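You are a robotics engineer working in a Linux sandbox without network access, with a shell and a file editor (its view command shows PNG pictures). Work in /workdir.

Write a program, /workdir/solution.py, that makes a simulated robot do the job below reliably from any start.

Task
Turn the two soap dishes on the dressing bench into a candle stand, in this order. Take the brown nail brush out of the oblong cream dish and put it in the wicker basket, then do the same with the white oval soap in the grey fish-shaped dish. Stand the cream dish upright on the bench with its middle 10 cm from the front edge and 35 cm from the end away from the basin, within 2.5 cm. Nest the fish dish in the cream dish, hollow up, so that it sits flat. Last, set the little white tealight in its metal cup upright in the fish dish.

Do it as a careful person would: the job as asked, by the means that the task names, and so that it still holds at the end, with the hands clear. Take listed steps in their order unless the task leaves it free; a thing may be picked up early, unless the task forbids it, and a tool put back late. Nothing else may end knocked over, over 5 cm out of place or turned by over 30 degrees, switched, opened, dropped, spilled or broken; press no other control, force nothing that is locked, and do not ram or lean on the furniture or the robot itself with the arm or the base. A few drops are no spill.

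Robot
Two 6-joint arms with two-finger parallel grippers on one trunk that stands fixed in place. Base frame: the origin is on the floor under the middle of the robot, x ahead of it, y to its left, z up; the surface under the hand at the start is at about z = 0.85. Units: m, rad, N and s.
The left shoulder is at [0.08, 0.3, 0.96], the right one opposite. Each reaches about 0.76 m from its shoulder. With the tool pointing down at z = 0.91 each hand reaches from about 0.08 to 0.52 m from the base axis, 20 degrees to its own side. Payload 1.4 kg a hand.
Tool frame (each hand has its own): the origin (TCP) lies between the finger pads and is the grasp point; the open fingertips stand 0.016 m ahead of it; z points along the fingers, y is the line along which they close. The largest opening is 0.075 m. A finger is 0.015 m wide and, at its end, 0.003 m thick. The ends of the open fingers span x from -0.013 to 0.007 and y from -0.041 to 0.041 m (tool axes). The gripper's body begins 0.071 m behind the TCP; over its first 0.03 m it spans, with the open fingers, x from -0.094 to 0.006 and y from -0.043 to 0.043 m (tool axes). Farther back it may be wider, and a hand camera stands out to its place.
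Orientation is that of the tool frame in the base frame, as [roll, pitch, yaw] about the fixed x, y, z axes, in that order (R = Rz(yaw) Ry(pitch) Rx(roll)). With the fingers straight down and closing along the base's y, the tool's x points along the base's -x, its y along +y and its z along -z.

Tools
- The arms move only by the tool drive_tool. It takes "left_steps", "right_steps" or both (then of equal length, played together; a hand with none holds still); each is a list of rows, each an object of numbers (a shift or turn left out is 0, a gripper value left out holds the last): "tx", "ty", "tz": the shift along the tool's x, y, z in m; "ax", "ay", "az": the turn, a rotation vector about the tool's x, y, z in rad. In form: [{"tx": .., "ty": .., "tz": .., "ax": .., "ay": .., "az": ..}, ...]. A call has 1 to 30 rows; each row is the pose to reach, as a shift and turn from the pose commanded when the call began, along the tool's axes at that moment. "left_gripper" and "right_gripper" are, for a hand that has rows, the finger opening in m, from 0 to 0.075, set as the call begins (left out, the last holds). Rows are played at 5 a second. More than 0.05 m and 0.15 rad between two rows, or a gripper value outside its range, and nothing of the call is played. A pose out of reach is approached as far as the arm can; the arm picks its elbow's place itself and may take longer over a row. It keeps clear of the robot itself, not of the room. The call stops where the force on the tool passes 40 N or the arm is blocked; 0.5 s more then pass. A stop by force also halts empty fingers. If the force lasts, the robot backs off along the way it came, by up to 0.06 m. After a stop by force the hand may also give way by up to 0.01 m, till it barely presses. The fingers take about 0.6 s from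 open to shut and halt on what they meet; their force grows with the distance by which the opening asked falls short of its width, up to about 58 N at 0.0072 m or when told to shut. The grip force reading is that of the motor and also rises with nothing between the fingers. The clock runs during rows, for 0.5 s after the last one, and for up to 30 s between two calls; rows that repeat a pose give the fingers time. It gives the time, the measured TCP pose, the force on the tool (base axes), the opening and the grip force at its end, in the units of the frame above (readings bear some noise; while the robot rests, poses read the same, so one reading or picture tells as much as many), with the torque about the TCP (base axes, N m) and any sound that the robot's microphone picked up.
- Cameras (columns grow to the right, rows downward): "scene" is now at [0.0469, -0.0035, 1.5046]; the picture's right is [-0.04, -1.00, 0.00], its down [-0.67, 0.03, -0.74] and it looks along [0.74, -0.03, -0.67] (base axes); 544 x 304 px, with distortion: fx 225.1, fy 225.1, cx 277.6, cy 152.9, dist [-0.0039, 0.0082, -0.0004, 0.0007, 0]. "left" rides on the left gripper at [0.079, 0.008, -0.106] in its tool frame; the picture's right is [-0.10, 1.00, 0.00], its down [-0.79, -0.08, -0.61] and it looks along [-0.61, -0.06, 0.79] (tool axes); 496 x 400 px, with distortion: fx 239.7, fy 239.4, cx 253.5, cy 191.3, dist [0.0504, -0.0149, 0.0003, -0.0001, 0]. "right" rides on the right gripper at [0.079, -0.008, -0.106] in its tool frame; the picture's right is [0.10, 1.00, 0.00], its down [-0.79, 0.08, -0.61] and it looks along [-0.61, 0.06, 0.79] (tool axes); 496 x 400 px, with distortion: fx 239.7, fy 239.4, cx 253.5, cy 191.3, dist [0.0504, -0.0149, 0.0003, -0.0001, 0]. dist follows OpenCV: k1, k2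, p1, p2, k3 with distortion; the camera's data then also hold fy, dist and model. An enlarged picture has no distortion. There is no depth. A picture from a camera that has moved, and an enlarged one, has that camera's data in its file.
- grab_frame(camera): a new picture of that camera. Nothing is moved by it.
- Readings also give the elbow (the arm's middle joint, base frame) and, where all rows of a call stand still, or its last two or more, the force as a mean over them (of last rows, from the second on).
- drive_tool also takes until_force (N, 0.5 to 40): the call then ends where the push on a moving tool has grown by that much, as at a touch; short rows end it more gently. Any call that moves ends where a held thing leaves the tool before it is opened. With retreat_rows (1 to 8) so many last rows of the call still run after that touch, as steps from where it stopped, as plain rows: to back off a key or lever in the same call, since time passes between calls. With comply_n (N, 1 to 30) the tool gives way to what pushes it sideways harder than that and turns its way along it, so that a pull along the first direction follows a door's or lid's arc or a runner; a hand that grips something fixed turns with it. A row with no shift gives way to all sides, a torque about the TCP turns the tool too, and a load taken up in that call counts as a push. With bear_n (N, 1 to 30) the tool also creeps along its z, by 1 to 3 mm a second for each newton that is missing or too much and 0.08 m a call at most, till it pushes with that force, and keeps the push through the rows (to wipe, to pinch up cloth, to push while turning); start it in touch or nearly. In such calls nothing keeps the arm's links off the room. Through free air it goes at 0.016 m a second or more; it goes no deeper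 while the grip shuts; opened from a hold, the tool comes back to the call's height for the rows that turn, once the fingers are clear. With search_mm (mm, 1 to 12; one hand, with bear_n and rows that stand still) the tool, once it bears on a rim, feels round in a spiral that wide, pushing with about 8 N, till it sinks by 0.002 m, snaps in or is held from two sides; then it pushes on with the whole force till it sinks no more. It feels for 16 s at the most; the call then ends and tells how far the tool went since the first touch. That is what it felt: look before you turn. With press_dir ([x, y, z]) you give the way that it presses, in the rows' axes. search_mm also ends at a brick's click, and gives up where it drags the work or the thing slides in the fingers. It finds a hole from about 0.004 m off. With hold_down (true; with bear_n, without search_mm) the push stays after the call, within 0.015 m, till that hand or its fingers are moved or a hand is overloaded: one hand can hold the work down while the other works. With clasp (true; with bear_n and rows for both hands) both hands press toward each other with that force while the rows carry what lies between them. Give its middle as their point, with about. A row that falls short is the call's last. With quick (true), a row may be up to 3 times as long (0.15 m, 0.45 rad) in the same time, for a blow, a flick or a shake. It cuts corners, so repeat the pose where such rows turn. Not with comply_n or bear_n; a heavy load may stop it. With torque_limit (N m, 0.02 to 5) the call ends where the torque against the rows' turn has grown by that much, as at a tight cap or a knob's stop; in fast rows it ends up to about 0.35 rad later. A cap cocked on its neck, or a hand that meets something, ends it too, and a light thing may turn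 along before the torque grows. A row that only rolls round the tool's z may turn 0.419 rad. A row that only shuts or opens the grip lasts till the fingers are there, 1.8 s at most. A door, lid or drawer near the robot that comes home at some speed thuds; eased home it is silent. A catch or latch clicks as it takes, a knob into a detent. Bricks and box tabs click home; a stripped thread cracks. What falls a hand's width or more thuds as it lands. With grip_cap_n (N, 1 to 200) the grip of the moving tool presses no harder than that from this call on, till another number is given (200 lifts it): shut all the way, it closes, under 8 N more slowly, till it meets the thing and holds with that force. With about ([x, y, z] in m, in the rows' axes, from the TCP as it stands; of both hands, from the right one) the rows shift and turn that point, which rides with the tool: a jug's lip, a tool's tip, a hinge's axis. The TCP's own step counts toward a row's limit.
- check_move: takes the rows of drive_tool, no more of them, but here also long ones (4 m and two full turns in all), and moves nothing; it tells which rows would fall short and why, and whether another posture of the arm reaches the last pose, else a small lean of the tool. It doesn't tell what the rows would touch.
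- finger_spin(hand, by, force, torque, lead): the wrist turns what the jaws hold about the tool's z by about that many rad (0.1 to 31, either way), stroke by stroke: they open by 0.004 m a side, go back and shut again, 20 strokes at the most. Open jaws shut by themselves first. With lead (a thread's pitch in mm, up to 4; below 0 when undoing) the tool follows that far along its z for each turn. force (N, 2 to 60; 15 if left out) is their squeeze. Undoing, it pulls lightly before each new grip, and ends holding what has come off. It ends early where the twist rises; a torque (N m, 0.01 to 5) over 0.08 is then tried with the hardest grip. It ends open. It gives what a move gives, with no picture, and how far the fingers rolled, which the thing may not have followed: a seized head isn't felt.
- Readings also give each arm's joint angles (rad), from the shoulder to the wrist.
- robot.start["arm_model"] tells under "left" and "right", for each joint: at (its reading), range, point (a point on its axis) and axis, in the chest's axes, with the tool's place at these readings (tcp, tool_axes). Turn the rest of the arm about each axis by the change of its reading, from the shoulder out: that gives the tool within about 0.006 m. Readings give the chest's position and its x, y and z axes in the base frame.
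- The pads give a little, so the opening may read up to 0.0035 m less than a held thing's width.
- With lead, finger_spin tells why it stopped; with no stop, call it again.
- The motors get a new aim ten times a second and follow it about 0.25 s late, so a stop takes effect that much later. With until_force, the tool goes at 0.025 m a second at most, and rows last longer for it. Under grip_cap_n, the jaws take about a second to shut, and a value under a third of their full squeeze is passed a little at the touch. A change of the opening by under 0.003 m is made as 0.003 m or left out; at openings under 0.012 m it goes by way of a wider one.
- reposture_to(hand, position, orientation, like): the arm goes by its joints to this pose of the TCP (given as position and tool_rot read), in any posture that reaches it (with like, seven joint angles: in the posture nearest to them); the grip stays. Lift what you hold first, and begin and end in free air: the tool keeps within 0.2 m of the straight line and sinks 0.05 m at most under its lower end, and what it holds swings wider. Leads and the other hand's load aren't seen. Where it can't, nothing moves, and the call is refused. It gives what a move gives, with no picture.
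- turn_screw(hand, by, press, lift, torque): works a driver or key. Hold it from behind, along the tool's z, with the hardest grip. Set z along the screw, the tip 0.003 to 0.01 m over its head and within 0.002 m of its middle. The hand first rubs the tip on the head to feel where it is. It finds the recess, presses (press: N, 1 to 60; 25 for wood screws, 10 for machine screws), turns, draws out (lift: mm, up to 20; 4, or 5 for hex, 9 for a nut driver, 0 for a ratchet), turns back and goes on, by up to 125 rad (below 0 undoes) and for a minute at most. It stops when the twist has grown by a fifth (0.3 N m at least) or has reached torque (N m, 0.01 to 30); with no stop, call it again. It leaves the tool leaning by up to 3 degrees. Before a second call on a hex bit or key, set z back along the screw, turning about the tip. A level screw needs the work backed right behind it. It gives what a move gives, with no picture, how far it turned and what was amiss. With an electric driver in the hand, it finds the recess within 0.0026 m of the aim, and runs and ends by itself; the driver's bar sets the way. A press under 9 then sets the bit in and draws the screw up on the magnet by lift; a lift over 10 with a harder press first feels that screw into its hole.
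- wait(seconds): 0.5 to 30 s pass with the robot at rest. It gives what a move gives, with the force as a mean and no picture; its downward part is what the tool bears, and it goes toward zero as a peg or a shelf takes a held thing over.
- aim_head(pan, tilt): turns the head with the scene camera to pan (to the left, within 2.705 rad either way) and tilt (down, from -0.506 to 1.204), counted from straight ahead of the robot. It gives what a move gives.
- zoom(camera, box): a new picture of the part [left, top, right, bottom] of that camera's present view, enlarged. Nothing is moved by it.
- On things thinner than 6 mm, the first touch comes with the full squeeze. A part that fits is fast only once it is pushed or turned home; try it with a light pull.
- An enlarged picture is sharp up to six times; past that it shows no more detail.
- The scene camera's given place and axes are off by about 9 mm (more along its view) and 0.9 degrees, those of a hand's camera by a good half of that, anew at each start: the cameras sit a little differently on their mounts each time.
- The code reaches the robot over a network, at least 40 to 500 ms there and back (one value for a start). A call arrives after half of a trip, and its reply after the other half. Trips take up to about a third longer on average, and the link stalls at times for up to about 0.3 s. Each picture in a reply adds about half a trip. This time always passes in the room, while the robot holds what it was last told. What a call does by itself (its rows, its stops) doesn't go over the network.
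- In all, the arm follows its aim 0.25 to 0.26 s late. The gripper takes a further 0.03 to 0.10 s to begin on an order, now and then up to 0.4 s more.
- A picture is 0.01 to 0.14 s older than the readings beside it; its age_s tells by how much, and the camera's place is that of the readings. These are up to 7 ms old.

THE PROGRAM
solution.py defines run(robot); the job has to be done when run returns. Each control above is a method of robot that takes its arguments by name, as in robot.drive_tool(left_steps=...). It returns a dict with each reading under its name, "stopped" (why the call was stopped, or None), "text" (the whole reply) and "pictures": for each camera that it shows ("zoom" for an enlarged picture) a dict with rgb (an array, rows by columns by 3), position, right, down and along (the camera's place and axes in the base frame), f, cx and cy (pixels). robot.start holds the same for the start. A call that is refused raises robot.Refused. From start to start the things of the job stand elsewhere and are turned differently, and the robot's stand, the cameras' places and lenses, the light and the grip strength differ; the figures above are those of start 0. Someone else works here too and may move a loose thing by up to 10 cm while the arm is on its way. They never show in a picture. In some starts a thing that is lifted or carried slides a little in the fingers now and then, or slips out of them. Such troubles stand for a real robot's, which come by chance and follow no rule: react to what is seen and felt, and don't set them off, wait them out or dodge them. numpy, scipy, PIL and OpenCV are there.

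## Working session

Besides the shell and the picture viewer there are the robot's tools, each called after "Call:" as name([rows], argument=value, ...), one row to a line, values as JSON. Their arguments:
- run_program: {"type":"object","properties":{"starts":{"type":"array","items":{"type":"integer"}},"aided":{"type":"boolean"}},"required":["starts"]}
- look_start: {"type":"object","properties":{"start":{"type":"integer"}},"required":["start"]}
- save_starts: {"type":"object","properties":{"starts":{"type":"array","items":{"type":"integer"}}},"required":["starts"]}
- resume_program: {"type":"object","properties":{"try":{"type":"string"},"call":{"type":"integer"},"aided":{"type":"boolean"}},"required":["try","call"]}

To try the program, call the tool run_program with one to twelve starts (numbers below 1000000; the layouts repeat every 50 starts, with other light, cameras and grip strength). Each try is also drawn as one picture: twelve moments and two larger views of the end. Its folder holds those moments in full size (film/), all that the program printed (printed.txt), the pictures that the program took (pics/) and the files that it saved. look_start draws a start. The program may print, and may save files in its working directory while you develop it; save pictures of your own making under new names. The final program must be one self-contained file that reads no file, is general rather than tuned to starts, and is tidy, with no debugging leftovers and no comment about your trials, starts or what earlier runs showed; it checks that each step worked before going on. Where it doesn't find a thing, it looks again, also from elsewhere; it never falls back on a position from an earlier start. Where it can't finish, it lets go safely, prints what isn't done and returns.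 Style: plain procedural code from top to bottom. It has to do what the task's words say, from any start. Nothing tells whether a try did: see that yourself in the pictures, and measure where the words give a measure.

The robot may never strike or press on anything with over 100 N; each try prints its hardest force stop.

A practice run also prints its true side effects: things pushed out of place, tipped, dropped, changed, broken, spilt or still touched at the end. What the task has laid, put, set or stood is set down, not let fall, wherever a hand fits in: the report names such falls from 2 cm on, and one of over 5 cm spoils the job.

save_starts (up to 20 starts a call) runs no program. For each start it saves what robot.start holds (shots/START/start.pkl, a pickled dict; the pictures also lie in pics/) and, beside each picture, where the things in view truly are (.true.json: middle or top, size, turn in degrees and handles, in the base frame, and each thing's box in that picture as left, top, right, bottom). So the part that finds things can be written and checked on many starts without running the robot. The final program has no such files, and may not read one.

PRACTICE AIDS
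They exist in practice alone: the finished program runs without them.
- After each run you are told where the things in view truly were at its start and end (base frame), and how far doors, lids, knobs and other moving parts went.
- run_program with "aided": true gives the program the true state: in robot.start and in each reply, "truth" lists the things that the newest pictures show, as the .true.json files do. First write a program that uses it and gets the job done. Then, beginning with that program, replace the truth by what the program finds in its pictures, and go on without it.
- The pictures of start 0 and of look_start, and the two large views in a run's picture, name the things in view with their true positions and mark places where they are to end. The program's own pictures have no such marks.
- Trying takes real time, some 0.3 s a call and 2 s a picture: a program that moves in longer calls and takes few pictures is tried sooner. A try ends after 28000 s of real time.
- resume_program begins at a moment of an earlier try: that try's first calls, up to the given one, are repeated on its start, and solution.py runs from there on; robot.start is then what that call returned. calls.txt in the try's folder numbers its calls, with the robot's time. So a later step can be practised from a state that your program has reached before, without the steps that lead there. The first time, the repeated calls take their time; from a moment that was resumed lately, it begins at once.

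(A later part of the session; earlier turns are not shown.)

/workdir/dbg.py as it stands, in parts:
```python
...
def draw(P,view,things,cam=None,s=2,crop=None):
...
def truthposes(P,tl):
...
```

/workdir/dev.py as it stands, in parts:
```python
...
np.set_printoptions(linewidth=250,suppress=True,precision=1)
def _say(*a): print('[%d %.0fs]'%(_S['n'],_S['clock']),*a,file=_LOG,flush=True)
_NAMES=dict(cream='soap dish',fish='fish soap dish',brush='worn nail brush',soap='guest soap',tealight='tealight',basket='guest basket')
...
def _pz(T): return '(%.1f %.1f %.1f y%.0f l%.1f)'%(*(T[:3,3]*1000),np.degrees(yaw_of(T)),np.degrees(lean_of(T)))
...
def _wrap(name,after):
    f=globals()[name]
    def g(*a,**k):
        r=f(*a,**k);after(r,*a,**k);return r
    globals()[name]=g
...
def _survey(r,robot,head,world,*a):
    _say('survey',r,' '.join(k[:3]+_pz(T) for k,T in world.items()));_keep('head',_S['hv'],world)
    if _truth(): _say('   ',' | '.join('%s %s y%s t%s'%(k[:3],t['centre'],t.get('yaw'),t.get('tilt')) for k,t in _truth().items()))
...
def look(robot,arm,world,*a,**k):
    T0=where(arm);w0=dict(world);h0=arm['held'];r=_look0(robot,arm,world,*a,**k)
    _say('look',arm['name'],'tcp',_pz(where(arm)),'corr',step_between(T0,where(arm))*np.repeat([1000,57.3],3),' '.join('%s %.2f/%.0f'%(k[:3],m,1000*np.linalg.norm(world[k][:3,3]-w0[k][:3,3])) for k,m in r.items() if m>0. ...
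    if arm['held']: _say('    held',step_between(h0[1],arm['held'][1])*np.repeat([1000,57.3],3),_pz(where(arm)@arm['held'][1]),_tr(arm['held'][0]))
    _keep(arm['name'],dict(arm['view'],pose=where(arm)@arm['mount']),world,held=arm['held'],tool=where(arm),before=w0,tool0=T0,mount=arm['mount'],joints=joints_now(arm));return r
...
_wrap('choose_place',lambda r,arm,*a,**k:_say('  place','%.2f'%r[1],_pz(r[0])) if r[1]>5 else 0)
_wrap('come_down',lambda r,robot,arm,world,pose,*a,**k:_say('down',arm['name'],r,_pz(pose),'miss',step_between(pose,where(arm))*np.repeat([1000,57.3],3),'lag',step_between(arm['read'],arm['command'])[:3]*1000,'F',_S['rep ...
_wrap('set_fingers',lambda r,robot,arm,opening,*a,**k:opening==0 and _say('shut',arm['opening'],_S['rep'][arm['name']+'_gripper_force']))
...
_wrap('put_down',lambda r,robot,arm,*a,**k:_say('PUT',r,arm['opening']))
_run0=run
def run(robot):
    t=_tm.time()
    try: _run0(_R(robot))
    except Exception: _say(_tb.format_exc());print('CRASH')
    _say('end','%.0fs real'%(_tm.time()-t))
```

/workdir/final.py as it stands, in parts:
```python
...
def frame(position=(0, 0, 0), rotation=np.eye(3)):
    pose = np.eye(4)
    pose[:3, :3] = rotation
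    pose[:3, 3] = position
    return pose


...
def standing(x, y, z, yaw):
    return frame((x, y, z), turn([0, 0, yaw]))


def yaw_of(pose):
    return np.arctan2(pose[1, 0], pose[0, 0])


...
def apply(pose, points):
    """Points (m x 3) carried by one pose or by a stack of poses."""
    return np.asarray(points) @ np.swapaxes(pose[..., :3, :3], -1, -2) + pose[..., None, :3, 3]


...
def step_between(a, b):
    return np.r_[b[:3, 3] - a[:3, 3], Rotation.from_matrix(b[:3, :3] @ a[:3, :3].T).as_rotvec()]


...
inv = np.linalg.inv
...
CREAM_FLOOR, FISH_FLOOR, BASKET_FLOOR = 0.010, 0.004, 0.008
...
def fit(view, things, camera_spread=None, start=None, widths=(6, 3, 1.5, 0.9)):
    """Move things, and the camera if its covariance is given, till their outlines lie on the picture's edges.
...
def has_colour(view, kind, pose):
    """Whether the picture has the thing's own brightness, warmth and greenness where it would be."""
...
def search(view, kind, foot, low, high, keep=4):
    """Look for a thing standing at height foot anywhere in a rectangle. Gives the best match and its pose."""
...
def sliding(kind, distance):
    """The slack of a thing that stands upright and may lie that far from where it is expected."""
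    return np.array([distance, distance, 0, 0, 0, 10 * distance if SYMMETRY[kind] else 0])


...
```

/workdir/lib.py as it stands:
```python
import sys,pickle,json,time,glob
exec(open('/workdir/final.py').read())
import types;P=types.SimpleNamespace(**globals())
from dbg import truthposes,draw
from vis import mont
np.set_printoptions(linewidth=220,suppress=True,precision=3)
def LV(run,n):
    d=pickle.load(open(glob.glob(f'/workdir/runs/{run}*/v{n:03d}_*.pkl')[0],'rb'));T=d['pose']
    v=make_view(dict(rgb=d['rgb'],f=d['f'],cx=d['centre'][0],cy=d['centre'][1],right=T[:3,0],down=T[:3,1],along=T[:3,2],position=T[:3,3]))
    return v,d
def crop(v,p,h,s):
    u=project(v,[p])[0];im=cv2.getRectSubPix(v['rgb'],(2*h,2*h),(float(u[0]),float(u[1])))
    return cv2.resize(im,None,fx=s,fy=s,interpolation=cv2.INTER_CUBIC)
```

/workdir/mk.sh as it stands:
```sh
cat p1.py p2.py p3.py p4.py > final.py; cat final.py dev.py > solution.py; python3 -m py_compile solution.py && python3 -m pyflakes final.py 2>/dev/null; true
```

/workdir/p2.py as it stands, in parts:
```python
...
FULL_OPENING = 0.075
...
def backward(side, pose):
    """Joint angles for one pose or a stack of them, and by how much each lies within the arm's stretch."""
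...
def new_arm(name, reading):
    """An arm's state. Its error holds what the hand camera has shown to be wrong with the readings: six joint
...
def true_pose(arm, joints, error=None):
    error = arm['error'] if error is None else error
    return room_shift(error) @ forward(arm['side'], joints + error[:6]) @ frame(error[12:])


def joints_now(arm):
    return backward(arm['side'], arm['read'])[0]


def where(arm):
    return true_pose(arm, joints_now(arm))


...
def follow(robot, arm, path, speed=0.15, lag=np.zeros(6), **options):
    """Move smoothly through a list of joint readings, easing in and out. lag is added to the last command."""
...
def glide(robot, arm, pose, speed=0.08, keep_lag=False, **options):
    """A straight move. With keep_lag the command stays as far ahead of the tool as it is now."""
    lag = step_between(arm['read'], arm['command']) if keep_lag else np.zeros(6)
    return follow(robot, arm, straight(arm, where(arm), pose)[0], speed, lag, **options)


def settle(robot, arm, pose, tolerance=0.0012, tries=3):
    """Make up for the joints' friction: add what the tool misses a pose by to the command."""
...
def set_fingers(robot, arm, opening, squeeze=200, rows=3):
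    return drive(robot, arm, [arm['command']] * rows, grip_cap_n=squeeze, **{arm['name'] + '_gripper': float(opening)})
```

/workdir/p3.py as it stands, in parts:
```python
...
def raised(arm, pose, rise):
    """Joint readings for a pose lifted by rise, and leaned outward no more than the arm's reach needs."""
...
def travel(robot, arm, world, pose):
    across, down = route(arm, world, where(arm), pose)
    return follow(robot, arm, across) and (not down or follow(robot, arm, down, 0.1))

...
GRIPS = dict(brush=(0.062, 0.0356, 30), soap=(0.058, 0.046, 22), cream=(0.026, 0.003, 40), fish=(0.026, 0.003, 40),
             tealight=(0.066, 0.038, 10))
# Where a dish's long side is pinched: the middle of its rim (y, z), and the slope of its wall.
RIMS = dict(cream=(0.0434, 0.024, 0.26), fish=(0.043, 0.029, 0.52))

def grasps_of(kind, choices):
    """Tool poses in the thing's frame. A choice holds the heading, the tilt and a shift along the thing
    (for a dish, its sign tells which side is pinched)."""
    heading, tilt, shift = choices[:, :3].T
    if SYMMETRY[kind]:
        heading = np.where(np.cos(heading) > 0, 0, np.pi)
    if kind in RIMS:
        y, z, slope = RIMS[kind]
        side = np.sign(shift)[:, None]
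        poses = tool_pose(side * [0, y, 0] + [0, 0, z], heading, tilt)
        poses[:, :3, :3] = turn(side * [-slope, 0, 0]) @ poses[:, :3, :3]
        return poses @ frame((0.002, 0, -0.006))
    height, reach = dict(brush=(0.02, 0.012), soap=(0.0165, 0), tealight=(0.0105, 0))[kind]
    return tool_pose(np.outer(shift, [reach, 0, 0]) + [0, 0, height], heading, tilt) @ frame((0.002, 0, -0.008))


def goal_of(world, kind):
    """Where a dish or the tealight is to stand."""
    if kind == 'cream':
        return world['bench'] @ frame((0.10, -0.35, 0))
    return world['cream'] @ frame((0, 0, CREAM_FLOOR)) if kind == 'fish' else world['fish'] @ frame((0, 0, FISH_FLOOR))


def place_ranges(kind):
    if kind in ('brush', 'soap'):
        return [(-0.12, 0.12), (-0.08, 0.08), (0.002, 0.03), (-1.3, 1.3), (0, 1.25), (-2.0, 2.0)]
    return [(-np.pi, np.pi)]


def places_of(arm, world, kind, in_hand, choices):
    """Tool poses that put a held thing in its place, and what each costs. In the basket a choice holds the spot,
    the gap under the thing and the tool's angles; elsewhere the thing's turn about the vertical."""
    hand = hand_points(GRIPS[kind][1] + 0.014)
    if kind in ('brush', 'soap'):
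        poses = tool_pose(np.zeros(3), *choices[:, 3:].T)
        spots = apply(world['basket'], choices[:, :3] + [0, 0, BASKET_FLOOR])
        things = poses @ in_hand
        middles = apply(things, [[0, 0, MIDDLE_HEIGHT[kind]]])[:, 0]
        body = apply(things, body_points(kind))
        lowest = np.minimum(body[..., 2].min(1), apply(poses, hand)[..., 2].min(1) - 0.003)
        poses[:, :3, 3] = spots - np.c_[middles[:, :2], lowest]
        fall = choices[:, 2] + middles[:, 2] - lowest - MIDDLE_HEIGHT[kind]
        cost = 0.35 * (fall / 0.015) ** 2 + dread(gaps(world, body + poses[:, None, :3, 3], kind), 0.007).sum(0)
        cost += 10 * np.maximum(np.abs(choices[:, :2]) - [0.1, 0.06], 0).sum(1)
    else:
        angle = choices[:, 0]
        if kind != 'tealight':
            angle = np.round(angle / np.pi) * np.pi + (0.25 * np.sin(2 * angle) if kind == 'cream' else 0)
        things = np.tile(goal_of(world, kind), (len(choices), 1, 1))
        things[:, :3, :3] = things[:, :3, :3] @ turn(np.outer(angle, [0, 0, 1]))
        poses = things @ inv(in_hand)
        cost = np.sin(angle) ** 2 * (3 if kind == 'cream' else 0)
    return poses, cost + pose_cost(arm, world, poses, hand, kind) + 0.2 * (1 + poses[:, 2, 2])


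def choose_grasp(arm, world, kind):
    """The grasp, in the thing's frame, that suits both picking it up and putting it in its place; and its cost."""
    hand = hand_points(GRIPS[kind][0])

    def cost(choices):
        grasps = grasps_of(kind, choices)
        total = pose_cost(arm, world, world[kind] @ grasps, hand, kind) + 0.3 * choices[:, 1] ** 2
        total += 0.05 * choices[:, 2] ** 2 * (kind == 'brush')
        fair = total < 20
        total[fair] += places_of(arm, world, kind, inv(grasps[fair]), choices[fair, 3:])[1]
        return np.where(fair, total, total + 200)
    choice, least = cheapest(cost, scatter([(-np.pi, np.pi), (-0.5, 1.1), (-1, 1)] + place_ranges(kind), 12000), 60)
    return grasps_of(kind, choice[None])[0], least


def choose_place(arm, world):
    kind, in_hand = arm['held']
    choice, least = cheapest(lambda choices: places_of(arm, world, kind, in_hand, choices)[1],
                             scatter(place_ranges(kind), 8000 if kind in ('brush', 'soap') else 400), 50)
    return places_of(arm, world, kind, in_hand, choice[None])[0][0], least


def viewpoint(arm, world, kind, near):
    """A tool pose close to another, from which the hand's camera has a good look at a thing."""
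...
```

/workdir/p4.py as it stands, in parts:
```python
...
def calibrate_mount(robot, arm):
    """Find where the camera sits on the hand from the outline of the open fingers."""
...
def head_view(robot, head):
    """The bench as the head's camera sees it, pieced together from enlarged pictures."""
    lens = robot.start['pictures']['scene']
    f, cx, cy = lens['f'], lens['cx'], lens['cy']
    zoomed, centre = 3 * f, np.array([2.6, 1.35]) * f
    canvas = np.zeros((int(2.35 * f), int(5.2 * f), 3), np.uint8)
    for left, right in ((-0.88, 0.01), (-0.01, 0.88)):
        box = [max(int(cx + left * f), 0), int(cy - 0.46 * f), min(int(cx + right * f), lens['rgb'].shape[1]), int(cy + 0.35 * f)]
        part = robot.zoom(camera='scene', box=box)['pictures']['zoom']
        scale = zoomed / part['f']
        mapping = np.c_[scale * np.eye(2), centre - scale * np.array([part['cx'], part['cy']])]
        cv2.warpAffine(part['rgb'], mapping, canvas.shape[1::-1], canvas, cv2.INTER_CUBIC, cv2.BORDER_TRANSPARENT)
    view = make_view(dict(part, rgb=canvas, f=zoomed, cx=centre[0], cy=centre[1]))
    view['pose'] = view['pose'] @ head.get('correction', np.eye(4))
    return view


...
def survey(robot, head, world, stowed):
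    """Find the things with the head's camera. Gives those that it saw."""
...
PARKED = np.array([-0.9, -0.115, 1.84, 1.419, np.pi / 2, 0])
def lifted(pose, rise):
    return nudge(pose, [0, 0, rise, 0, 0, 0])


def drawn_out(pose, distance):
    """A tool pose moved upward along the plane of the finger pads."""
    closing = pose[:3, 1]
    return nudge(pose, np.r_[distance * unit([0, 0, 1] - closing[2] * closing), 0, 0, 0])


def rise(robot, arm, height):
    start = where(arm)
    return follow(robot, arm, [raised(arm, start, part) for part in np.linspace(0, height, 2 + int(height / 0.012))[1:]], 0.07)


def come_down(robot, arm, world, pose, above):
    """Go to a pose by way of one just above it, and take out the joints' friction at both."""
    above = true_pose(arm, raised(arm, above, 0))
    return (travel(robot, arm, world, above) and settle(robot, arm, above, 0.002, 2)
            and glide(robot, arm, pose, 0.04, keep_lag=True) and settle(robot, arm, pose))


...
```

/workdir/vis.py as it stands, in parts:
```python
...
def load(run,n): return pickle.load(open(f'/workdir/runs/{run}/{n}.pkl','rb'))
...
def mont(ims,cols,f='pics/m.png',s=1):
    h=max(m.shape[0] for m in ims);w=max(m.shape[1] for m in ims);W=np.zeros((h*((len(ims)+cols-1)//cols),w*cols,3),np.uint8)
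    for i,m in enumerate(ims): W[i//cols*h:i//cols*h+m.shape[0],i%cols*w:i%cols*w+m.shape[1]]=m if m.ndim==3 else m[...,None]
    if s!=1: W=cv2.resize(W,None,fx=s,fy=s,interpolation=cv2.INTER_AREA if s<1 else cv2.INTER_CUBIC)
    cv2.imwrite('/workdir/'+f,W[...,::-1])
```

View /workdir/pics/m.png

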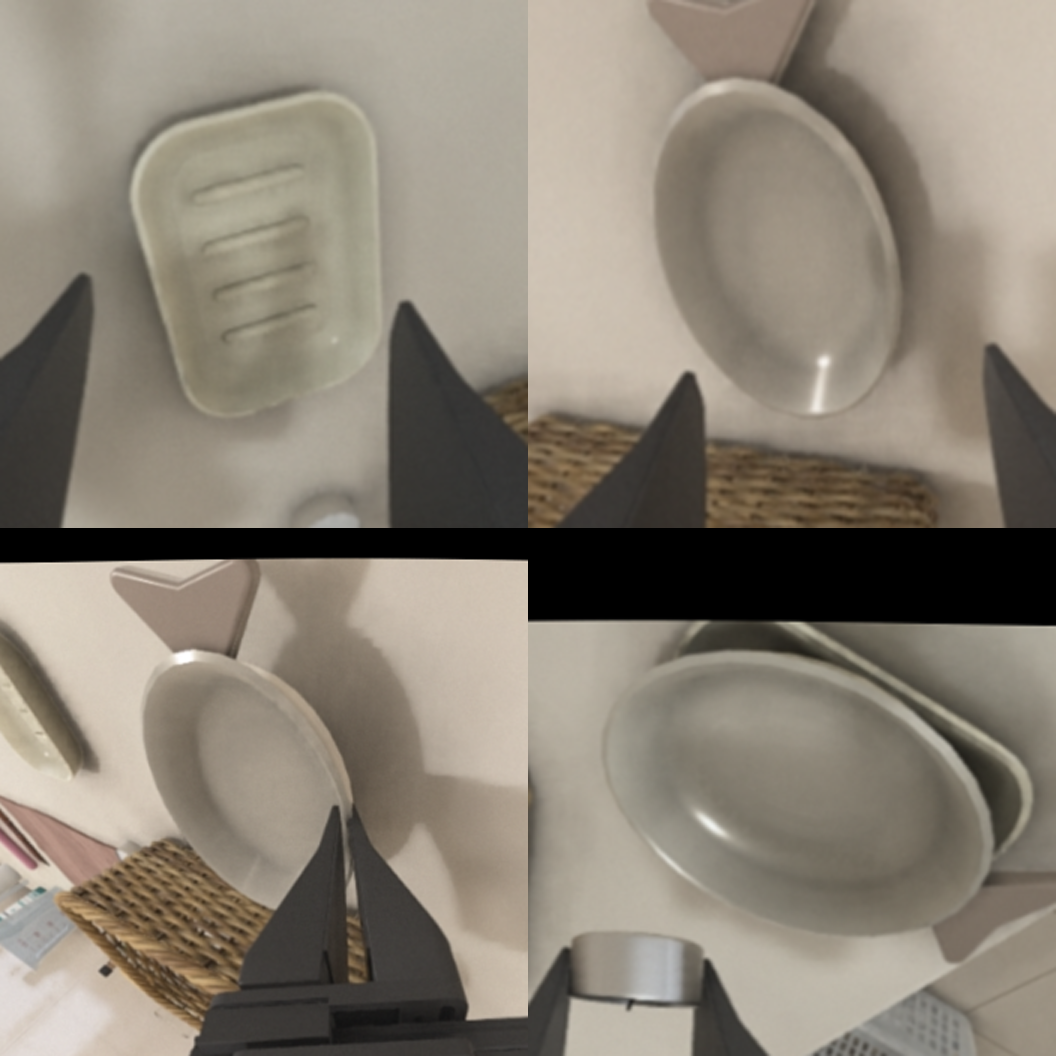

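```bash
cd /workdir; python3 - <<'E'
s=open('p3.py').read()
s=s.replace("RIMS = dict(cream=(0.0434, 0.024, 0.26), fish=(0.043, 0.029, 0.52))","RIMS = dict(cream=(0.0434, 0.024, 0.26), fish=(0.043, 0.029, 0.35))")
s=s.replace("return poses @ frame((0.002, 0, -0.006))","return poses @ frame((0.002, 0, -0.004))")
s=s.replace('''def places_of(arm, world, kind, in_hand, choices):
    """Tool poses that put a held thing in its place, and what each costs. In the basket a choice holds the spot,
    the gap under the thing and the tool's angles; elsewhere the thing's turn about the vertical."""''','''def places_of(arm, world, kind, goal, in_hand, choices):
    """Tool poses that put a held thing at its goal, and what each costs. In the basket a choice holds the spot,
    the gap under the thing and the tool's angles; elsewhere the thing's turn about the vertical."""''')
s=s.replace("apply(world['basket'], choices[:, :3] + [0, 0, BASKET_FLOOR])","apply(goal, choices[:, :3])")
s=s.replace("np.tile(goal_of(world, kind), (len(choices), 1, 1))","np.tile(goal, (len(choices), 1, 1))")
s=s.replace("def choose_grasp(arm, world, kind):","def choose_grasp(arm, world, kind, goal):").replace("places_of(arm, world, kind, inv(grasps[fair])","places_of(arm, world, kind, goal, inv(grasps[fair])")
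s=s.replace("def choose_place(arm, world):","def choose_place(arm, world, goal):").replace("places_of(arm, world, kind, in_hand, choice","places_of(arm, world, kind, goal, in_hand, choice")
a=s.index("def goal_of");b=s.index("def place_ranges")
s=s[:a]+s[b:]
open('p3.py','w').write(s)
s=open('p4.py').read()
a=s.index("    lens = robot.start['pictures']['scene']");b=s.index("        scale = zoomed")
s=s[:a]+'''    lens = robot.start['pictures']['scene']
    height, width = lens['rgb'].shape[:2]
    zoomed, centre = 610.0, np.array([530.0, 300.0])
    canvas = np.zeros((560, 1060, 3), np.uint8)
    for corner in ((-0.88, -0.5), (-0.01, -0.5), (-0.88, -0.03), (-0.01, -0.03)):
        left, top = (lens['cx'], lens['cy']) + lens['f'] * np.array(corner)
        box = np.clip([left, top, left + 0.89 * lens['f'], top + 0.5 * lens['f']], 0, (width, height) * 2)
        part = robot.zoom(camera='scene', box=[int(side) for side in box])['pictures']['zoom']
'''+s[b:]
a=s.index("def come_down")
s=s[:a]+'''def hover(robot, arm, world, pose):
    pose = true_pose(arm, raised(arm, pose, 0))
    return travel(robot, arm, world, pose) and settle(robot, arm, pose, 0.002, 2)


def come_down(robot, arm, pose):
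    return glide(robot, arm, pose, 0.04, keep_lag=True) and settle(robot, arm, pose)


def is_holding(arm):
    width = GRIPS[arm['held'][0]][1]
    return max(width - 0.008, 0.0005) < arm['opening'] < width + 0.008


def apart(a, b):
    return np.linalg.norm(a[:2, 3] - b[:2, 3])


def aim_at(robot, arm, world, stowed, kind, goal):
    """Bring the open hand over a thing, looking at it on the way and from there. Gives the grasp, or None."""
    for _ in range(3):
        grasp, cost = choose_grasp(arm, world, kind, goal)
        if cost > 15 or not travel(robot, arm, world, viewpoint(arm, world, kind, world[kind] @ grasp)):
            return None
        if look(robot, arm, world, stowed)[kind] < 0.45:
            return None
        grasp, cost = choose_grasp(arm, world, kind, goal)
        before = world[kind]
        set_fingers(robot, arm, GRIPS[kind][0])
        if cost > 15 or not hover(robot, arm, world, drawn_out(before @ grasp, 0.025)):
            return None
        look(robot, arm, world, stowed)
        if apart(before, world[kind]) < 0.008:
            return grasp
    return None


def pick_up(robot, arm, world, stowed, kind, goal):
    grasp = aim_at(robot, arm, world, stowed, kind, goal)
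    if grasp is None or not come_down(robot, arm, world[kind] @ grasp):
        return False
    set_fingers(robot, arm, 0, GRIPS[kind][2])
    arm['held'] = kind, inv(grasp)
    if not is_holding(arm):
        return False
    del world[kind]
    return rise(robot, arm, 0.02) and is_holding(arm)


def put_down(robot, arm, world, stowed):
    kind = arm['held'][0]
    if kind in ('cream', 'fish', 'tealight'):
        look(robot, arm, world, stowed)
    if kind in ('fish', 'tealight'):
        if not travel(robot, arm, world, viewpoint(arm, world, SUPPORT[kind], choose_place(arm, world, goal_of(world, kind))[0])):
            return False
        look(robot, arm, world, stowed)
    pose, cost = choose_place(arm, world, goal_of(world, kind))
    if not hover(robot, arm, world, lifted(pose, 0.02)):
        return False
    if kind in ('cream', 'fish', 'tealight'):
        look(robot, arm, world, stowed)
        pose, cost = choose_place(arm, world, goal_of(world, kind))
    if not come_down(robot, arm, pose) or not is_holding(arm):
        return False
    left = where(arm) @ arm['held'][1]
    world[kind] = standing(*left[:2, 3], goal_of(world, kind)[2, 3], yaw_of(left))
    if kind in ('brush', 'soap'):
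        stowed.add(kind)
    return True


def let_go(robot, arm):
    if arm['held']:
        set_fingers(robot, arm, min(arm['opening'] + 0.014, FULL_OPENING))
        arm['held'] = None
    glide(robot, arm, drawn_out(where(arm), 0.016), 0.04)
    rise(robot, arm, 0.03)


SUPPORT = dict(brush='basket', soap='basket', cream='bench', fish='cream', tealight='fish')


def goal_of(world, kind):
    """Where a thing is to stand; for the basket, the middle of its floor."""
    support = SUPPORT[kind]
    return world[support] @ frame(dict(basket=(0, 0, BASKET_FLOOR), bench=(0.10, -0.35, 0), cream=(0, 0, CREAM_FLOOR),
                                       fish=(0, 0, FISH_FLOOR))[support])


def in_place(world, stowed, kind):
    if SUPPORT[kind] == 'basket':
        return kind in stowed
    return kind in world and apart(world[kind], goal_of(world, kind)) < 0.015


def run(robot):
    arms = [new_arm(name, robot.start) for name in ('left', 'right')]
    robot.aim_head(pan=0.0, tilt=0.95)
    for arm in arms:
        follow(robot, arm, [raised(arm, where(arm), height) for height in (0.04, 0.08, 0.12)] + [PARKED])
        calibrate_mount(robot, arm)
    head, world, stowed = {}, {}, set()
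    for _ in range(9):
        seen = survey(robot, head, world, stowed)
        for kind in ('brush', 'soap'):
            if kind not in seen or (np.abs(apply(inv(world['basket']), [world[kind][:3, 3]])[0, :2]) < (0.14, 0.1)).all():
                stowed.add(kind)
        todo = [kind for kind in GRIPS if not in_place(world, stowed, kind)]
        if not todo:
            break
        kind = todo[0]
        arm = min(arms, key=lambda arm: choose_grasp(arm, world, kind, goal_of(world, kind))[1])
        done = pick_up(robot, arm, world, stowed, kind, goal_of(world, kind)) and put_down(robot, arm, world, stowed)
        let_go(robot, arm)
        if done and kind in ('fish', 'tealight'):
            travel(robot, arm, world, viewpoint(arm, world, 'fish', where(arm)))
            look(robot, arm, world, stowed)
        travel(robot, arm, world, true_pose(arm, PARKED))
        set_fingers(robot, arm, FULL_OPENING)
'''
open('p4.py','w').write(s)
s=open('dev.py').read()
s=s.replace("def _say(*a): print('[%d %.0fs]'%(_S['n'],_S['clock'])","_T0=_tm.time()\ndef _say(*a): print('[%d %.0f/%.0f]'%(_S['n'],_S['clock'],_tm.time()-_T0)")
s=s.replace("_wrap('come_down',lambda r,robot,arm,world,pose,","_wrap('come_down',lambda r,robot,arm,pose,")
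s=s.replace("_run0=run",'''_DR=[]
_drive0=drive
def drive(robot,arm,commands,**k):
    q0=joints_now(arm);c0=backward(arm['side'],arm['command'])[0];r=_drive0(robot,arm,commands,**k)
    _DR.append(dict(n=_S['n'],name=arm['name'],q0=q0,c0=c0,cmd=backward(arm['side'],np.array(commands))[0],q=joints_now(arm),qr=_S['rep'][arm['name']+'_joint angles'],ok=r,held=arm['held'] and arm['held'][0],F=_S['rep'][arm['name']+'_ft_force'],k=k));return r
_run0=run''').replace("    _say('end',","    _pk.dump(_DR,open('drives.pkl','wb'));_say('end',")
s=s.replace("""' '.join(k[:3]+_pz(T) for k,T in world.items()))""","""' '.join(k[:3]+_pz(T).replace(' l0.0','') for k,T in world.items() if k in r or k=='bench'))""").replace("_say('survey',r,","_say('survey',")
open('dev.py','w').write(s)
E
sh mk.sh
```

```text
(no output)
```

Call:
run_program(starts=[0,14,12,7], aided=true)

```text
start 0: the program ran to its end; ended at 13 s after 9 calls; force stops 0; side effects: none; picture: runs/010_start0/film.png
truly, at the start (base frame, m): worn nail brush middle [0.51, -0.08, 0.876], turned 180.0 degrees; guest basket top [0.7, 0.06, 0.858], turned -90.0 degrees; guest soap middle [0.51, 0.2, 0.871], turned -180.0 degrees; soap dish middle [0.51, -0.08, 0.862], turned 180.0 degrees; dressing bench top top [0.79, -0.36, 0.85], turned -180.0 degrees; fish soap dish middle [0.499, 0.2, 0.865], turned 180.0 degrees; soap dish top [0.51, -0.08, 0.86], turned 180.0 degrees; tealight middle [0.523, -0.244, 0.858], turned 121.0 degrees; spa dish top [0.51, 0.2, 0.854], turned 180.0 degrees; bench top left drawer middle [0.624, 0.171, 0.634], slid to 0.0 (shut 0.0, open 0.43); guest basket middle [0.7, 0.06, 0.9], turned -90.0 degrees; comb middle [0.79, -0.49, 0.852], turned 174.0 degrees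; face cloth middle [0.839, -0.266, 0.853], its own corners [[0.997, -0.111, 0.853], [0.695, -0.108, 0.853], [0.687, -0.412, 0.853], [0.989, -0.414, 0.853]], 100% lying open; linen cupboard left door middle [0.434, -0.205, 0.449], turned to 0.0 degrees (shut 0.0, open 100.0)
truly, at the end (base frame, m): worn nail brush middle [0.51, -0.08, 0.876], turned 180.0 degrees; guest basket top [0.7, 0.06, 0.858], turned -90.0 degrees; guest soap middle [0.51, 0.2, 0.871], turned -180.0 degrees; soap dish middle [0.51, -0.08, 0.862], turned 180.0 degrees; dressing bench top top [0.79, -0.36, 0.85], turned -180.0 degrees; fish soap dish middle [0.499, 0.2, 0.865], turned 180.0 degrees; soap dish top [0.51, -0.08, 0.86], turned 180.0 degrees; tealight middle [0.523, -0.244, 0.858], turned 121.0 degrees; spa dish top [0.51, 0.2, 0.854], turned 180.0 degrees; towel warmer switch middle [0.528, 0.63, 0.834], turned to -7.0 degrees (shut -7.0, open 7.0)
truly, parts that move: bench top left drawer slides from 0 (shut) to 430 (open) mm: 0 at the start, 0 to 0 on the way, 0 at the end; linen cupboard left door turns from 0 (shut) to 100 (open) degrees: 0 at the start, 0 to 0 on the way, 0 at the end; towel warmer switch turns from -7 (shut) to 7 (open) degrees: -7 at the start, -7 to -7 on the way, -7 at the end
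CRASH

start 14: the program ran to its end; ended at 360 s after 200 calls; force stops 0; side effects: none; picture: runs/010_start14/film.png
truly, at the start (base frame, m): worn nail brush middle [0.41, -0.08, 0.876], turned 180.0 degrees; guest basket top [0.612, 0.088, 0.858], turned -92.0 degrees; guest soap middle [0.41, 0.2, 0.871], turned -180.0 degrees; soap dish middle [0.41, -0.08, 0.862], turned 180.0 degrees; dressing bench top top [0.69, -0.36, 0.85], turned -180.0 degrees; fish soap dish middle [0.399, 0.2, 0.865], turned 180.0 degrees; soap dish top [0.41, -0.08, 0.86], turned 180.0 degrees; tealight middle [0.416, -0.196, 0.858], turned -112.0 degrees; spa dish top [0.41, 0.2, 0.854], turned 180.0 degrees; guest basket middle [0.612, 0.088, 0.9], turned -92.0 degrees; bench top left drawer middle [0.524, 0.171, 0.634], slid to 0.0 (shut 0.0, open 0.43); face cloth middle [0.739, -0.266, 0.853], its own corners [[0.897, -0.111, 0.853], [0.595, -0.108, 0.853], [0.587, -0.412, 0.853], [0.889, -0.414, 0.853]], 100% lying open; hairbrush middle [0.7, -0.591, 0.87], turned -168.0 degrees
truly, at the end (base frame, m): worn nail brush middle [0.598, 0.151, 0.871], turned -180.0 degrees; guest basket top [0.612, 0.088, 0.858], turned -92.0 degrees; guest soap middle [0.578, 0.05, 0.875], turned -173.0 degrees; soap dish middle [0.398, 0.065, 0.862], turned 179.0 degrees; dressing bench top top [0.69, -0.36, 0.85], turned -180.0 degrees; fish soap dish middle [0.391, 0.066, 0.877], turned 179.0 degrees; soap dish top [0.398, 0.065, 0.86], turned 179.0 degrees; tealight middle [0.404, 0.063, 0.875], turned 66.0 degrees; spa dish top [0.403, 0.066, 0.867], turned 179.0 degrees; towel warmer switch middle [0.428, 0.63, 0.834], turned to -7.0 degrees (shut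 -7.0, open 7.0); towel warmer door middle [0.427, 0.779, 0.999], turned to 0.0 degrees (shut 0.0, open 110.0)
truly, parts that move: bench top left drawer slides from 0 (shut) to 430 (open) mm: 0 at the start, 0 to 0 on the way, 0 at the end; towel warmer door turns from 0 (shut) to 110 (open) degrees: 0 at the start, 0 to 0 on the way, 0 at the end; towel warmer switch turns from -7 (shut) to 7 (open) degrees: -7 at the start, -7 to -7 on the way, -7 at the end; linen cupboard left door turns from 0 (shut) to 100 (open) degrees: 0 at the start, 0 to 0 on the way, 0 at the end

start 12: the program ran to its end; ended at 313 s after 172 calls; force stops 0; side effects: none; picture: runs/010_start12/film.png
truly, at the start (base frame, m): worn nail brush middle [0.51, -0.13, 0.876], turned 180.0 degrees; guest basket top [0.7, 0.01, 0.858], turned -90.0 degrees; guest soap middle [0.51, 0.15, 0.871], turned -180.0 degrees; soap dish middle [0.51, -0.13, 0.862], turned 180.0 degrees; dressing bench top top [0.79, -0.41, 0.85], turned -180.0 degrees; fish soap dish middle [0.499, 0.15, 0.865], turned 180.0 degrees; soap dish top [0.51, -0.13, 0.86], turned 180.0 degrees; tealight middle [0.596, -0.321, 0.858], turned -68.0 degrees; spa dish top [0.51, 0.15, 0.854], turned 180.0 degrees; bench top left drawer middle [0.624, 0.121, 0.634], slid to 0.0 (shut 0.0, open 0.43); guest basket middle [0.7, 0.01, 0.9], turned -90.0 degrees; linen cupboard left door middle [0.434, -0.255, 0.449], turned to 0.0 degrees (shut 0.0, open 100.0); face cloth middle [0.839, -0.316, 0.853], its own corners [[0.997, -0.161, 0.853], [0.695, -0.158, 0.853], [0.687, -0.462, 0.853], [0.989, -0.464, 0.853]], 100% lying open
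truly, at the end (base frame, m): worn nail brush middle [0.68, 0.051, 0.871], turned 180.0 degrees; guest basket top [0.7, 0.01, 0.858], turned -90.0 degrees; guest soap middle [0.676, -0.04, 0.875], turned -174.0 degrees; soap dish middle [0.495, 0.011, 0.862], turned 177.0 degrees; dressing bench top top [0.79, -0.41, 0.85], turned -180.0 degrees; fish soap dish middle [0.48, 0.016, 0.879], turned 177.0 degrees; soap dish top [0.495, 0.011, 0.86], turned 177.0 degrees; tealight middle [0.495, 0.016, 0.876], turned 21.0 degrees; spa dish top [0.49, 0.017, 0.868], turned 177.0 degrees; towel warmer door middle [0.527, 0.729, 0.999], turned to 0.0 degrees (shut 0.0, open 110.0)
truly, parts that move: bench top left drawer slides from 0 (shut) to 430 (open) mm: 0 at the start, 0 to 0 on the way, 0 at the end; linen cupboard left door turns from 0 (shut) to 100 (open) degrees: 0 at the start, 0 to 0 on the way, 0 at the end; towel warmer door turns from 0 (shut) to 110 (open) degrees: 0 at the start, 0 to 0 on the way, 0 at the end; towel warmer switch turns from -7 (shut) to 7 (open) degrees: -7 at the start, -7 to -7 on the way, -7 at the end

start 7: the program ran to its end; ended at 10 s after 9 calls; force stops 0; side effects: none; picture: runs/010_start7/film.png
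truly, at the start (base frame, m): worn nail brush middle [0.46, -0.03, 0.876], turned 180.0 degrees; guest basket top [0.692, 0.108, 0.858], turned -91.0 degrees; guest soap middle [0.46, 0.25, 0.871], turned -180.0 degrees; soap dish middle [0.46, -0.03, 0.862], turned 180.0 degrees; dressing bench top top [0.74, -0.31, 0.85], turned -180.0 degrees; fish soap dish middle [0.449, 0.25, 0.865], turned 180.0 degrees; soap dish top [0.46, -0.03, 0.86], turned 180.0 degrees; tealight middle [0.424, -0.148, 0.858], turned -129.0 degrees; spa dish top [0.46, 0.25, 0.854], turned 180.0 degrees; comb middle [0.74, -0.44, 0.852], turned 174.0 degrees; bench top left drawer middle [0.574, 0.221, 0.634], slid to 0.0 (shut 0.0, open 0.43); face cloth middle [0.789, -0.216, 0.853], its own corners [[0.947, -0.061, 0.853], [0.645, -0.058, 0.853], [0.637, -0.362, 0.853], [0.939, -0.364, 0.853]], 100% lying open; hairbrush middle [0.75, -0.541, 0.87], turned -168.0 degrees; guest basket middle [0.692, 0.108, 0.9], turned -91.0 degrees
truly, at the end (base frame, m): worn nail brush middle [0.46, -0.03, 0.876], turned 180.0 degrees; guest basket top [0.692, 0.108, 0.858], turned -91.0 degrees; guest soap middle [0.46, 0.25, 0.871], turned -180.0 degrees; soap dish middle [0.46, -0.03, 0.862], turned 180.0 degrees; dressing bench top top [0.74, -0.31, 0.85], turned -180.0 degrees; fish soap dish middle [0.449, 0.25, 0.865], turned 180.0 degrees; soap dish top [0.46, -0.03, 0.86], turned 180.0 degrees; tealight middle [0.424, -0.148, 0.858], turned -129.0 degrees; spa dish top [0.46, 0.25, 0.854], turned 180.0 degrees; towel warmer switch middle [0.478, 0.68, 0.834], turned to -7.0 degrees (shut -7.0, open 7.0)
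truly, parts that move: bench top left drawer slides from 0 (shut) to 430 (open) mm: 0 at the start, 0 to 0 on the way, 0 at the end; towel warmer switch turns from -7 (shut) to 7 (open) degrees: -7 at the start, -7 to -7 on the way, -7 at the end
CRASH
```

```bash
cd /workdir; grep -v -e survey -e '     cre \[' runs/010_start0/log.txt | cut -c1-200
```

```text
[9 10/29] Traceback (most recent call last):
  File "solution.py", line 1119, in run
    try: _run0(_R(robot))
         ~~~~~^^^^^^^^^^^
  File "solution.py", line 1048, in run
    if kind not in seen or (np.abs(apply(inv(world['basket']), [world[kind][:3, 3]])[0, :2]) < (0.14, 0.1)).all():
                                             ~~~~~^^^^^^^^^^
KeyError: 'basket'

[9 10/29] end 29s real
```

```bash
cd /workdir; export OMP_NUM_THREADS=1 OPENBLAS_NUM_THREADS=1; grep -v -e survey runs/010_start14/log.txt | cut -c1-210 | sed -n '1,200p' | grep -v '     cre \[' ; python3 - <<'E'
from lib import *
ims=[]
for r in ['010_start0','010_start7','010_start14']:
    v,d=LV(r,9);W=truthposes(P,d['truth']);T=W['basket']
    t=time.time();m,q=search(v,'basket',0.85,(0.3,-0.48),(0.85,0.48));print(m,q[:2,3],T[:2,3],time.time()-t)
    p,mm,_=fit(v,[('basket',T,sliding('basket',0.02))],widths=(10,6,4,2.5,1.5,.9));print(mm,p[1][:2,3],has_colour(v,'basket',p[1]))
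    ims.append(draw(P,v,[('basket',p[1])],s=1)[:400,200:800])
mont(ims[:2],2)
E
```

```text
[13 31/56] look left tcp (366.7 -42.8 954.3 y-167 l170.3) corr [-7.8  6.8 -3.7  2.2  0.3 -0.1] bas 0.63/1 cre 0.82/0 fis 0.16/0 bru 0.77/0 tea 0.96/0 ben 0.23/0
[18 38/69] look left tcp (387.1 -77.7 911.3 y180 l159.9) corr [-0.   0.2 -1.1  0.1 -0.1 -0.1] bas 0.58/0 cre 0.64/0 bru 0.53/1 tea 0.92/0
[19 41/72] down left True (387.8 -78.7 888.3 y-180 l159.6) miss [ 0.5  0.1 -0.2  0.3 -0.  -0.6] lag [-0.5 -1.3  6.6] F [6.3, -8.2, 1.8]
[20 43/77] shut 0.0353 31.3
[21 44/80] PICK brush True 0.0353
[27 57/110] down left True (578.6 155.8 888.9 y178 l156.8) miss [-0.3  0.  -0.2 -0.1 -0.3  0. ] lag [ 3.1 -0.2  9.9] F [9.8, -3.4, 1.5]
[27 57/110] PUT True 0.0353
[41 88/165] look left tcp (419.3 161.5 976.5 y-170 l156.9) corr [-3.  -0.6  0.8 -0.8 -0.7  0.2] bas 0.71/1 cre 0.44/1 fis 0.40/5 soa 0.96/2
[46 97/178] look left tcp (395.7 201.5 907.5 y180 l174.1) corr [-0.2 -0.2  4.8  0.2 -0.2 -0.1] bas 0.35/0 fis 0.52/4 soa 0.84/2
[50 103/188] down left True (397.8 200.8 878.3 y-180 l174.6) miss [ 1.3 -0.8  1.5 -0.1 -0.5 -0.2] lag [ -6.4   2.2 -10.9] F [3.9, -0.3, 6.4]
[51 104/190] shut 0.0453 19.6
[52 106/192] PICK soap True 0.0453
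[60 119/221] down left True (564.2 53.6 884.9 y-175 l152.2) miss [-1.2  0.8  1.7  0.1 -0.1  0. ] lag [ 0.7 -2.7  4.5] F [-11.6, 6.5, -2.7]
[60 119/221] PUT True 0.0453
[73 144/269] look right tcp (360.1 -106.0 959.6 y168 l162.0) corr [-11.3   3.    0.9  -0.4  -3.3   0.2] bas 0.69/1 cre 0.80/0 fis 0.69/1 tea 0.84/1 ben 0.42/1
[78 152/283] look right tcp (395.7 -128.8 900.6 y178 l162.5) corr [-1.7  0.6 -0.2  0.2  0.1  0.1] bas 0.76/1 cre 0.70/0 tea 0.77/0
[82 157/290] down right True (398.4 -123.6 877.5 y178 l162.8) miss [ 0.9  0.9  0.2  0.  -0.  -0.1] lag [ 1.2  0.6 -0.1] F [-3.4, -1.2, -1.6]
[83 159/292] shut 0.0034 52.4
[84 160/294] PICK cream True 0.0034
[85 160/296] look right tcp (394.7 -124.9 887.8 y178 l163.7) corr [-0.  -0.5 -1.4 -0.1 -0.   0. ] bas 0.76/0 tea 0.80/0
[85 160/296]     held [ 1.5 -2.7  1.9  3.4  0.  -0.2] (395.1 -82.7 857.5 y180 l3.9) cream true [0.404, -0.082, 0.87] yaw 180.0 tilt 4 foot 0.853
[90 167/313] look right tcp (391.4 20.5 895.2 y175 l160.2) corr [ 1.1  1.  -0.9 -0.4 -0.2  0. ] bas 0.76/0 fis 0.63/1
[90 167/313]     held [-0.1 -0.4 -0.2  0.6 -0.1 -0.1] (394.6 63.6 867.1 y178 l1.4) cream true [0.404, 0.062, 0.879] yaw 177.0 tilt 1 foot 0.865
[94 173/324] down right True (387.6 18.8 877.1 y175 l159.3) miss [ 0.3  0.7 -0.1  0.7  0.  -0. ] lag [ 0.2 -1.5  5.3] F [5.1, 4.2, -2.2]
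[94 173/324] PUT True 0.0034
[106 198/370] look left tcp (386.3 250.0 944.4 y167 l172.6) corr [ 0.1  0.7  1.4  0.1  0.6 -0. ] bas 0.49/1 fis 0.60/1 ben 0.11/0 cre 0.57/1
[111 206/388] look left tcp (397.1 253.1 905.8 y-177 l157.8) corr [ 0.4 -0.5  0.8  0.1 -0.3 -0.1] bas 0.59/0 fis 0.58/1 cre 0.41/1
[115 211/396] down left True (396.6 244.9 882.4 y-177 l157.7) miss [-2.1 -1.1 -1.4 -0.3  0.4  0. ] lag [ 1.5 -1.2 -0.5] F [-3.8, 0.3, -0.4]
[116 213/398] shut 0.0037 42.4
[117 214/400] PICK fish True 0.0037
[118 214/402] look left tcp (390.3 247.5 889.4 y-176 l159.0) corr [ 0.3  1.8 -1.   0.1  0.   0.2] bas 0.72/1 cre 0.39/0
[118 214/402]     held [-0.7  0.3 -4.4  0.6  1.4  0.3] (392.1 205.4 860.6 y-1 l3.0) fish true [0.394, 0.202, 0.874] yaw 180.0 tilt 2 foot 0.857
[120 219/417] look left tcp (376.9 60.1 961.2 y-180 l148.4) corr [ 0.5 -1.8 -2.  -0.   0.2 -0.1] bas 0.33/0 cre 0.67/1
[120 219/417]     held [-0.4 -1.9  0.8  1.3 -0.1  0.6] (375.1 11.1 941.5 y-7 l12.6) fish true [0.374, 0.017, 0.958] yaw 175.0 tilt 12 foot 0.932
[125 225/431] look left tcp (384.7 106.3 907.5 y-178 l159.4) corr [-0.6 -1.7 -0.  -0.  -0.1 -0.2] bas 0.56/1 cre 0.35/0
[125 225/431]     held [-0.5  0.4 -1.1 -0.3 -1.  -0.2] (387.5 63.8 878.4 y-2 l1.1) fish true [0.386, 0.063, 0.893] yaw 179.0 tilt 1 foot 0.876
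[129 230/447] down left True (386.3 106.6 888.5 y-178 l159.0) miss [ 2.8 -3.2  2.1 -1.6 -1.2 -0.3] lag [ -7.6   6.6 -10.1] F [2.3, -0.5, 3.6]
[129 230/447] PUT True 0.0037
[134 237/465] look left tcp (379.7 53.8 984.8 y-168 l143.0) corr [ 1.8  0.7 -0.6 -0.1  0.3  0.1] bas 0.41/2 tea 0.91/1 cre 0.34/0 fis 0.41/1
[143 260/507] look right tcp (432.9 -227.9 944.9 y118 l166.6) corr [-0.4 -1.3  0.2 -0.   0.1  0.1] tea 0.90/1 ben 0.26/0
[148 269/523] look right tcp (406.2 -193.2 893.0 y-156 l165.3) corr [ 3.2  2.1  0.2  0.6 -0.2 -0.3] bas 0.69/2 tea 0.73/2 cre 0.33/0 fis 0.41/4
[152 274/531] down right True (403.7 -196.5 867.8 y-155 l166.3) miss [-0.4 -0.1 -2.1  0.1  0.3  0.1] lag [-1.1 -1.8  1.8] F [0.9, 0.3, -0.8]
[153 278/536] shut 0.0372 7.0
[154 279/538] PICK tealight True 0.0372
[155 279/540] look right tcp (398.4 -197.6 878.1 y-155 l167.7) corr [-1.3 -0.3 -0.5 -0.1  0.1  0.1] bas 0.68/1 ben 0.05/0 cre 0.09/0 fis 0.42/1
[155 279/540]     held [0. 0. 0. 0. 0. 0.] (401.5 -196.1 860.2 y0 l1.4) tealight true [0.412, -0.196, 0.871] yaw -112.0 tilt 1 foot 0.862
[156 284/551] !! drive_tool stopped in row 8 (right hand): the held thing left the tool; the commanded pose is now the measured one []
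[156 284/551] PUT False 0.0068
[167 306/594] look right tcp (445.1 -177.5 918.7 y125 l172.3) corr [-0.   0.1 -0.3 -0.  -0.  -0. ] tea 0.89/0
[172 314/610] look right tcp (420.9 -131.4 892.6 y144 l166.8) corr [ 0.9 -0.2  0.8  0.2 -0.1 -0.2] bas 0.45/1 tea 0.81/0
[174 317/616] down right True (421.0 -130.8 867.8 y144 l166.7) miss [-0.3 -0.3 -1.  -0.2 -0.  -0.1] lag [-1.5 -0.2 -5.1] F [1.4, 0.6, 2.6]
[175 320/622] shut 0.0372 8.5
[176 321/624] PICK tealight True 0.0372
[177 321/626] look right tcp (419.8 -131.5 878.0 y145 l167.2) corr [ 0.1  0.7 -0.3  0.2  0.1  0. ] bas 0.43/0
[177 321/626]     held [0. 0. 0. 0. 0. 0.] (422.6 -133.8 860.1 y0 l0.9) tealight true [0.431, -0.136, 0.87] yaw -54.0 tilt 1 foot 0.861
[179 329/642] look right tcp (382.7 70.3 983.5 y-80 l156.9) corr [-3.6 -4.3 -1.4  0.1 -0.4 -0.6] bas 0.73/1 ben 0.47/0 cre 0.38/0 fis 0.57/2
[179 329/642]     held [0. 0. 0. 0. 0. 0.] (388.6 74.0 966.7 y130 l20.5) tealight true [0.399, 0.075, 0.973] yaw 73.0 tilt 20 foot 0.956
[184 336/657] look right tcp (392.7 62.6 904.2 y-101 l166.3) corr [-0.2  0.3  2.8 -0.6  0.7  0.2] bas 0.58/2 ben 0.62/1 cre 0.37/0 fis 0.44/2
[184 336/657]     held [0. 0. 0. 0. 0. 0.] (393.4 66.4 886.4 y115 l0.5) tealight true [0.403, 0.066, 0.889] yaw 54.0 tilt 3 foot 0.879
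[188 342/669] down right True (391.7 60.8 881.8 y-89 l166.7) miss [ 0.3  0.1  8.   0.2 -0.5  0.2] lag [ -3.4  -0.5 -18.9] F [-3.3, -3.7, 4.4]
[188 342/669] PUT True 0.0372
[193 348/680] look right tcp (383.5 73.8 979.5 y-76 l158.2) corr [ 1.1  0.1 -2.2  0.4 -0.4 -0.2] bas 0.73/2 ben 0.73/1 cre 0.33/0 fis 0.59/2 tea 0.65/1
[200 359/696] end 696s real
0.7282155834771371 [0.693 0.041] [0.7  0.06] 0.19119691848754883
[(np.float64(0.7319326503344764), np.float64(1.0))] [0.693 0.041] True
0.8146514224524399 [0.694 0.101] [0.692 0.108] 0.1945960521697998
[(np.float64(0.8123636341042694), np.float64(1.0))] [0.694 0.101] True
0.818193491522214 [0.602 0.09 ] [0.612 0.088] 0.1966540813446045
[(np.float64(0.8167931885930153), np.float64(1.0))] [0.602 0.09 ] True
```

View /workdir/pics/m.png

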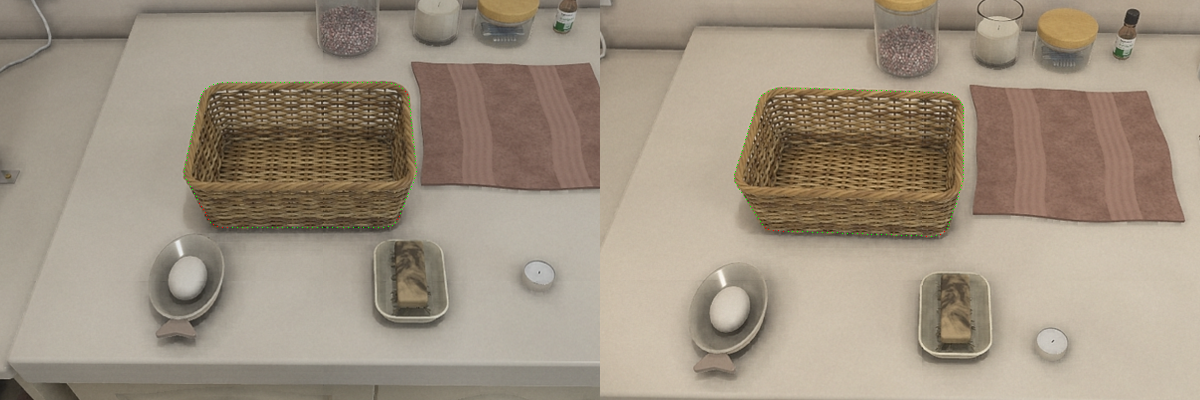

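```bash
cd /workdir; export OMP_NUM_THREADS=1 OPENBLAS_NUM_THREADS=1; head -2 runs/010_start0/log.txt | cut -c1-250; python3 - <<'E'
from lib import *
for r in ['010_start0','010_start7']:
    v,d=LV(r,9);W=truthposes(P,d['truth']);T=W['basket']
    c=json.load(open(sorted(glob.glob(f'runs/{r}/pics/*zoom.json'))[0]));u,_,vt=np.linalg.svd(np.c_[c['right'],c['down'],c['along']]);raw=frame(c['position'],u@vt)
    print(step_between(raw,v['pose']));v['pose']=raw
    m,q=search(v,'basket',0.85,(0.3,-0.48),(0.85,0.48));print(m,q[:2,3],T[:2,3],has_colour(v,'basket',q),fit(v,[('basket',q,sliding('basket',0.02))])[1])
import matplotlib;matplotlib.use('Agg');import matplotlib.pyplot as plt
fig,ax=plt.subplots(4,6,figsize=(15,9));i=0
for r in ['010_start14','010_start12']:
  D=pickle.load(open(f'runs/{r}/drives.pkl','rb'))
  for h in ['left','right']:
    for d in D:
        if d['name']!=h or not d['ok']: continue
        c=np.r_[[d['c0']],d['cmd']];lag=np.degrees(c[-1]-d['q']);mv=np.degrees(d['q']-d['q0'])
        k=max(0,len(c)-4);last=np.degrees(c[-1]-c[k])
        for j in range(6): ax[i,j].plot(np.arcsinh(last[j]*2),lag[j],'.',c='r' if len(c)<=4 else 'b',ms=4)
    i+=1
for a in ax.ravel(): a.grid()
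plt.tight_layout();plt.savefig('pics/m.png',dpi=75)
E
```

```text
[9 10/29] survey cre(500.9 -96.3 850.0 y179) fis(503.5 183.6 850.0 y-1) bru(502.1 -95.9 861.5 y-1) soa(503.2 183.4 854.0 y-2) tea(512.8 -262.2 850.0 y0) ben(395.1 393.0 850.0 y-1)
[9 10/29]     cre [0.51, -0.08, 0.862] y180.0 t0 | fis [0.499, 0.2, 0.865] y180.0 t0 | bru [0.51, -0.08, 0.876] y180.0 t0 | soa [0.51, 0.2, 0.871] y-180.0 t0 | tea [0.523, -0.244, 0.858] y121.0 t0
[ 0.    -0.    -0.006  0.006  0.002 -0.   ]
0.4301942519686482 [0.702 0.037] [0.7  0.06] True [(np.float64(0.43272998863215867), np.float64(1.0))]
[-0.     0.     0.006 -0.007 -0.    -0.   ]
0.5874169001152558 [0.688 0.104] [0.692 0.108] True [(np.float64(0.5892978425362835), np.float64(1.0))]Traceback (most recent call last):
  File "<stdin>", line 7, in <module>
ModuleNotFoundError: No module named 'matplotlib'
```

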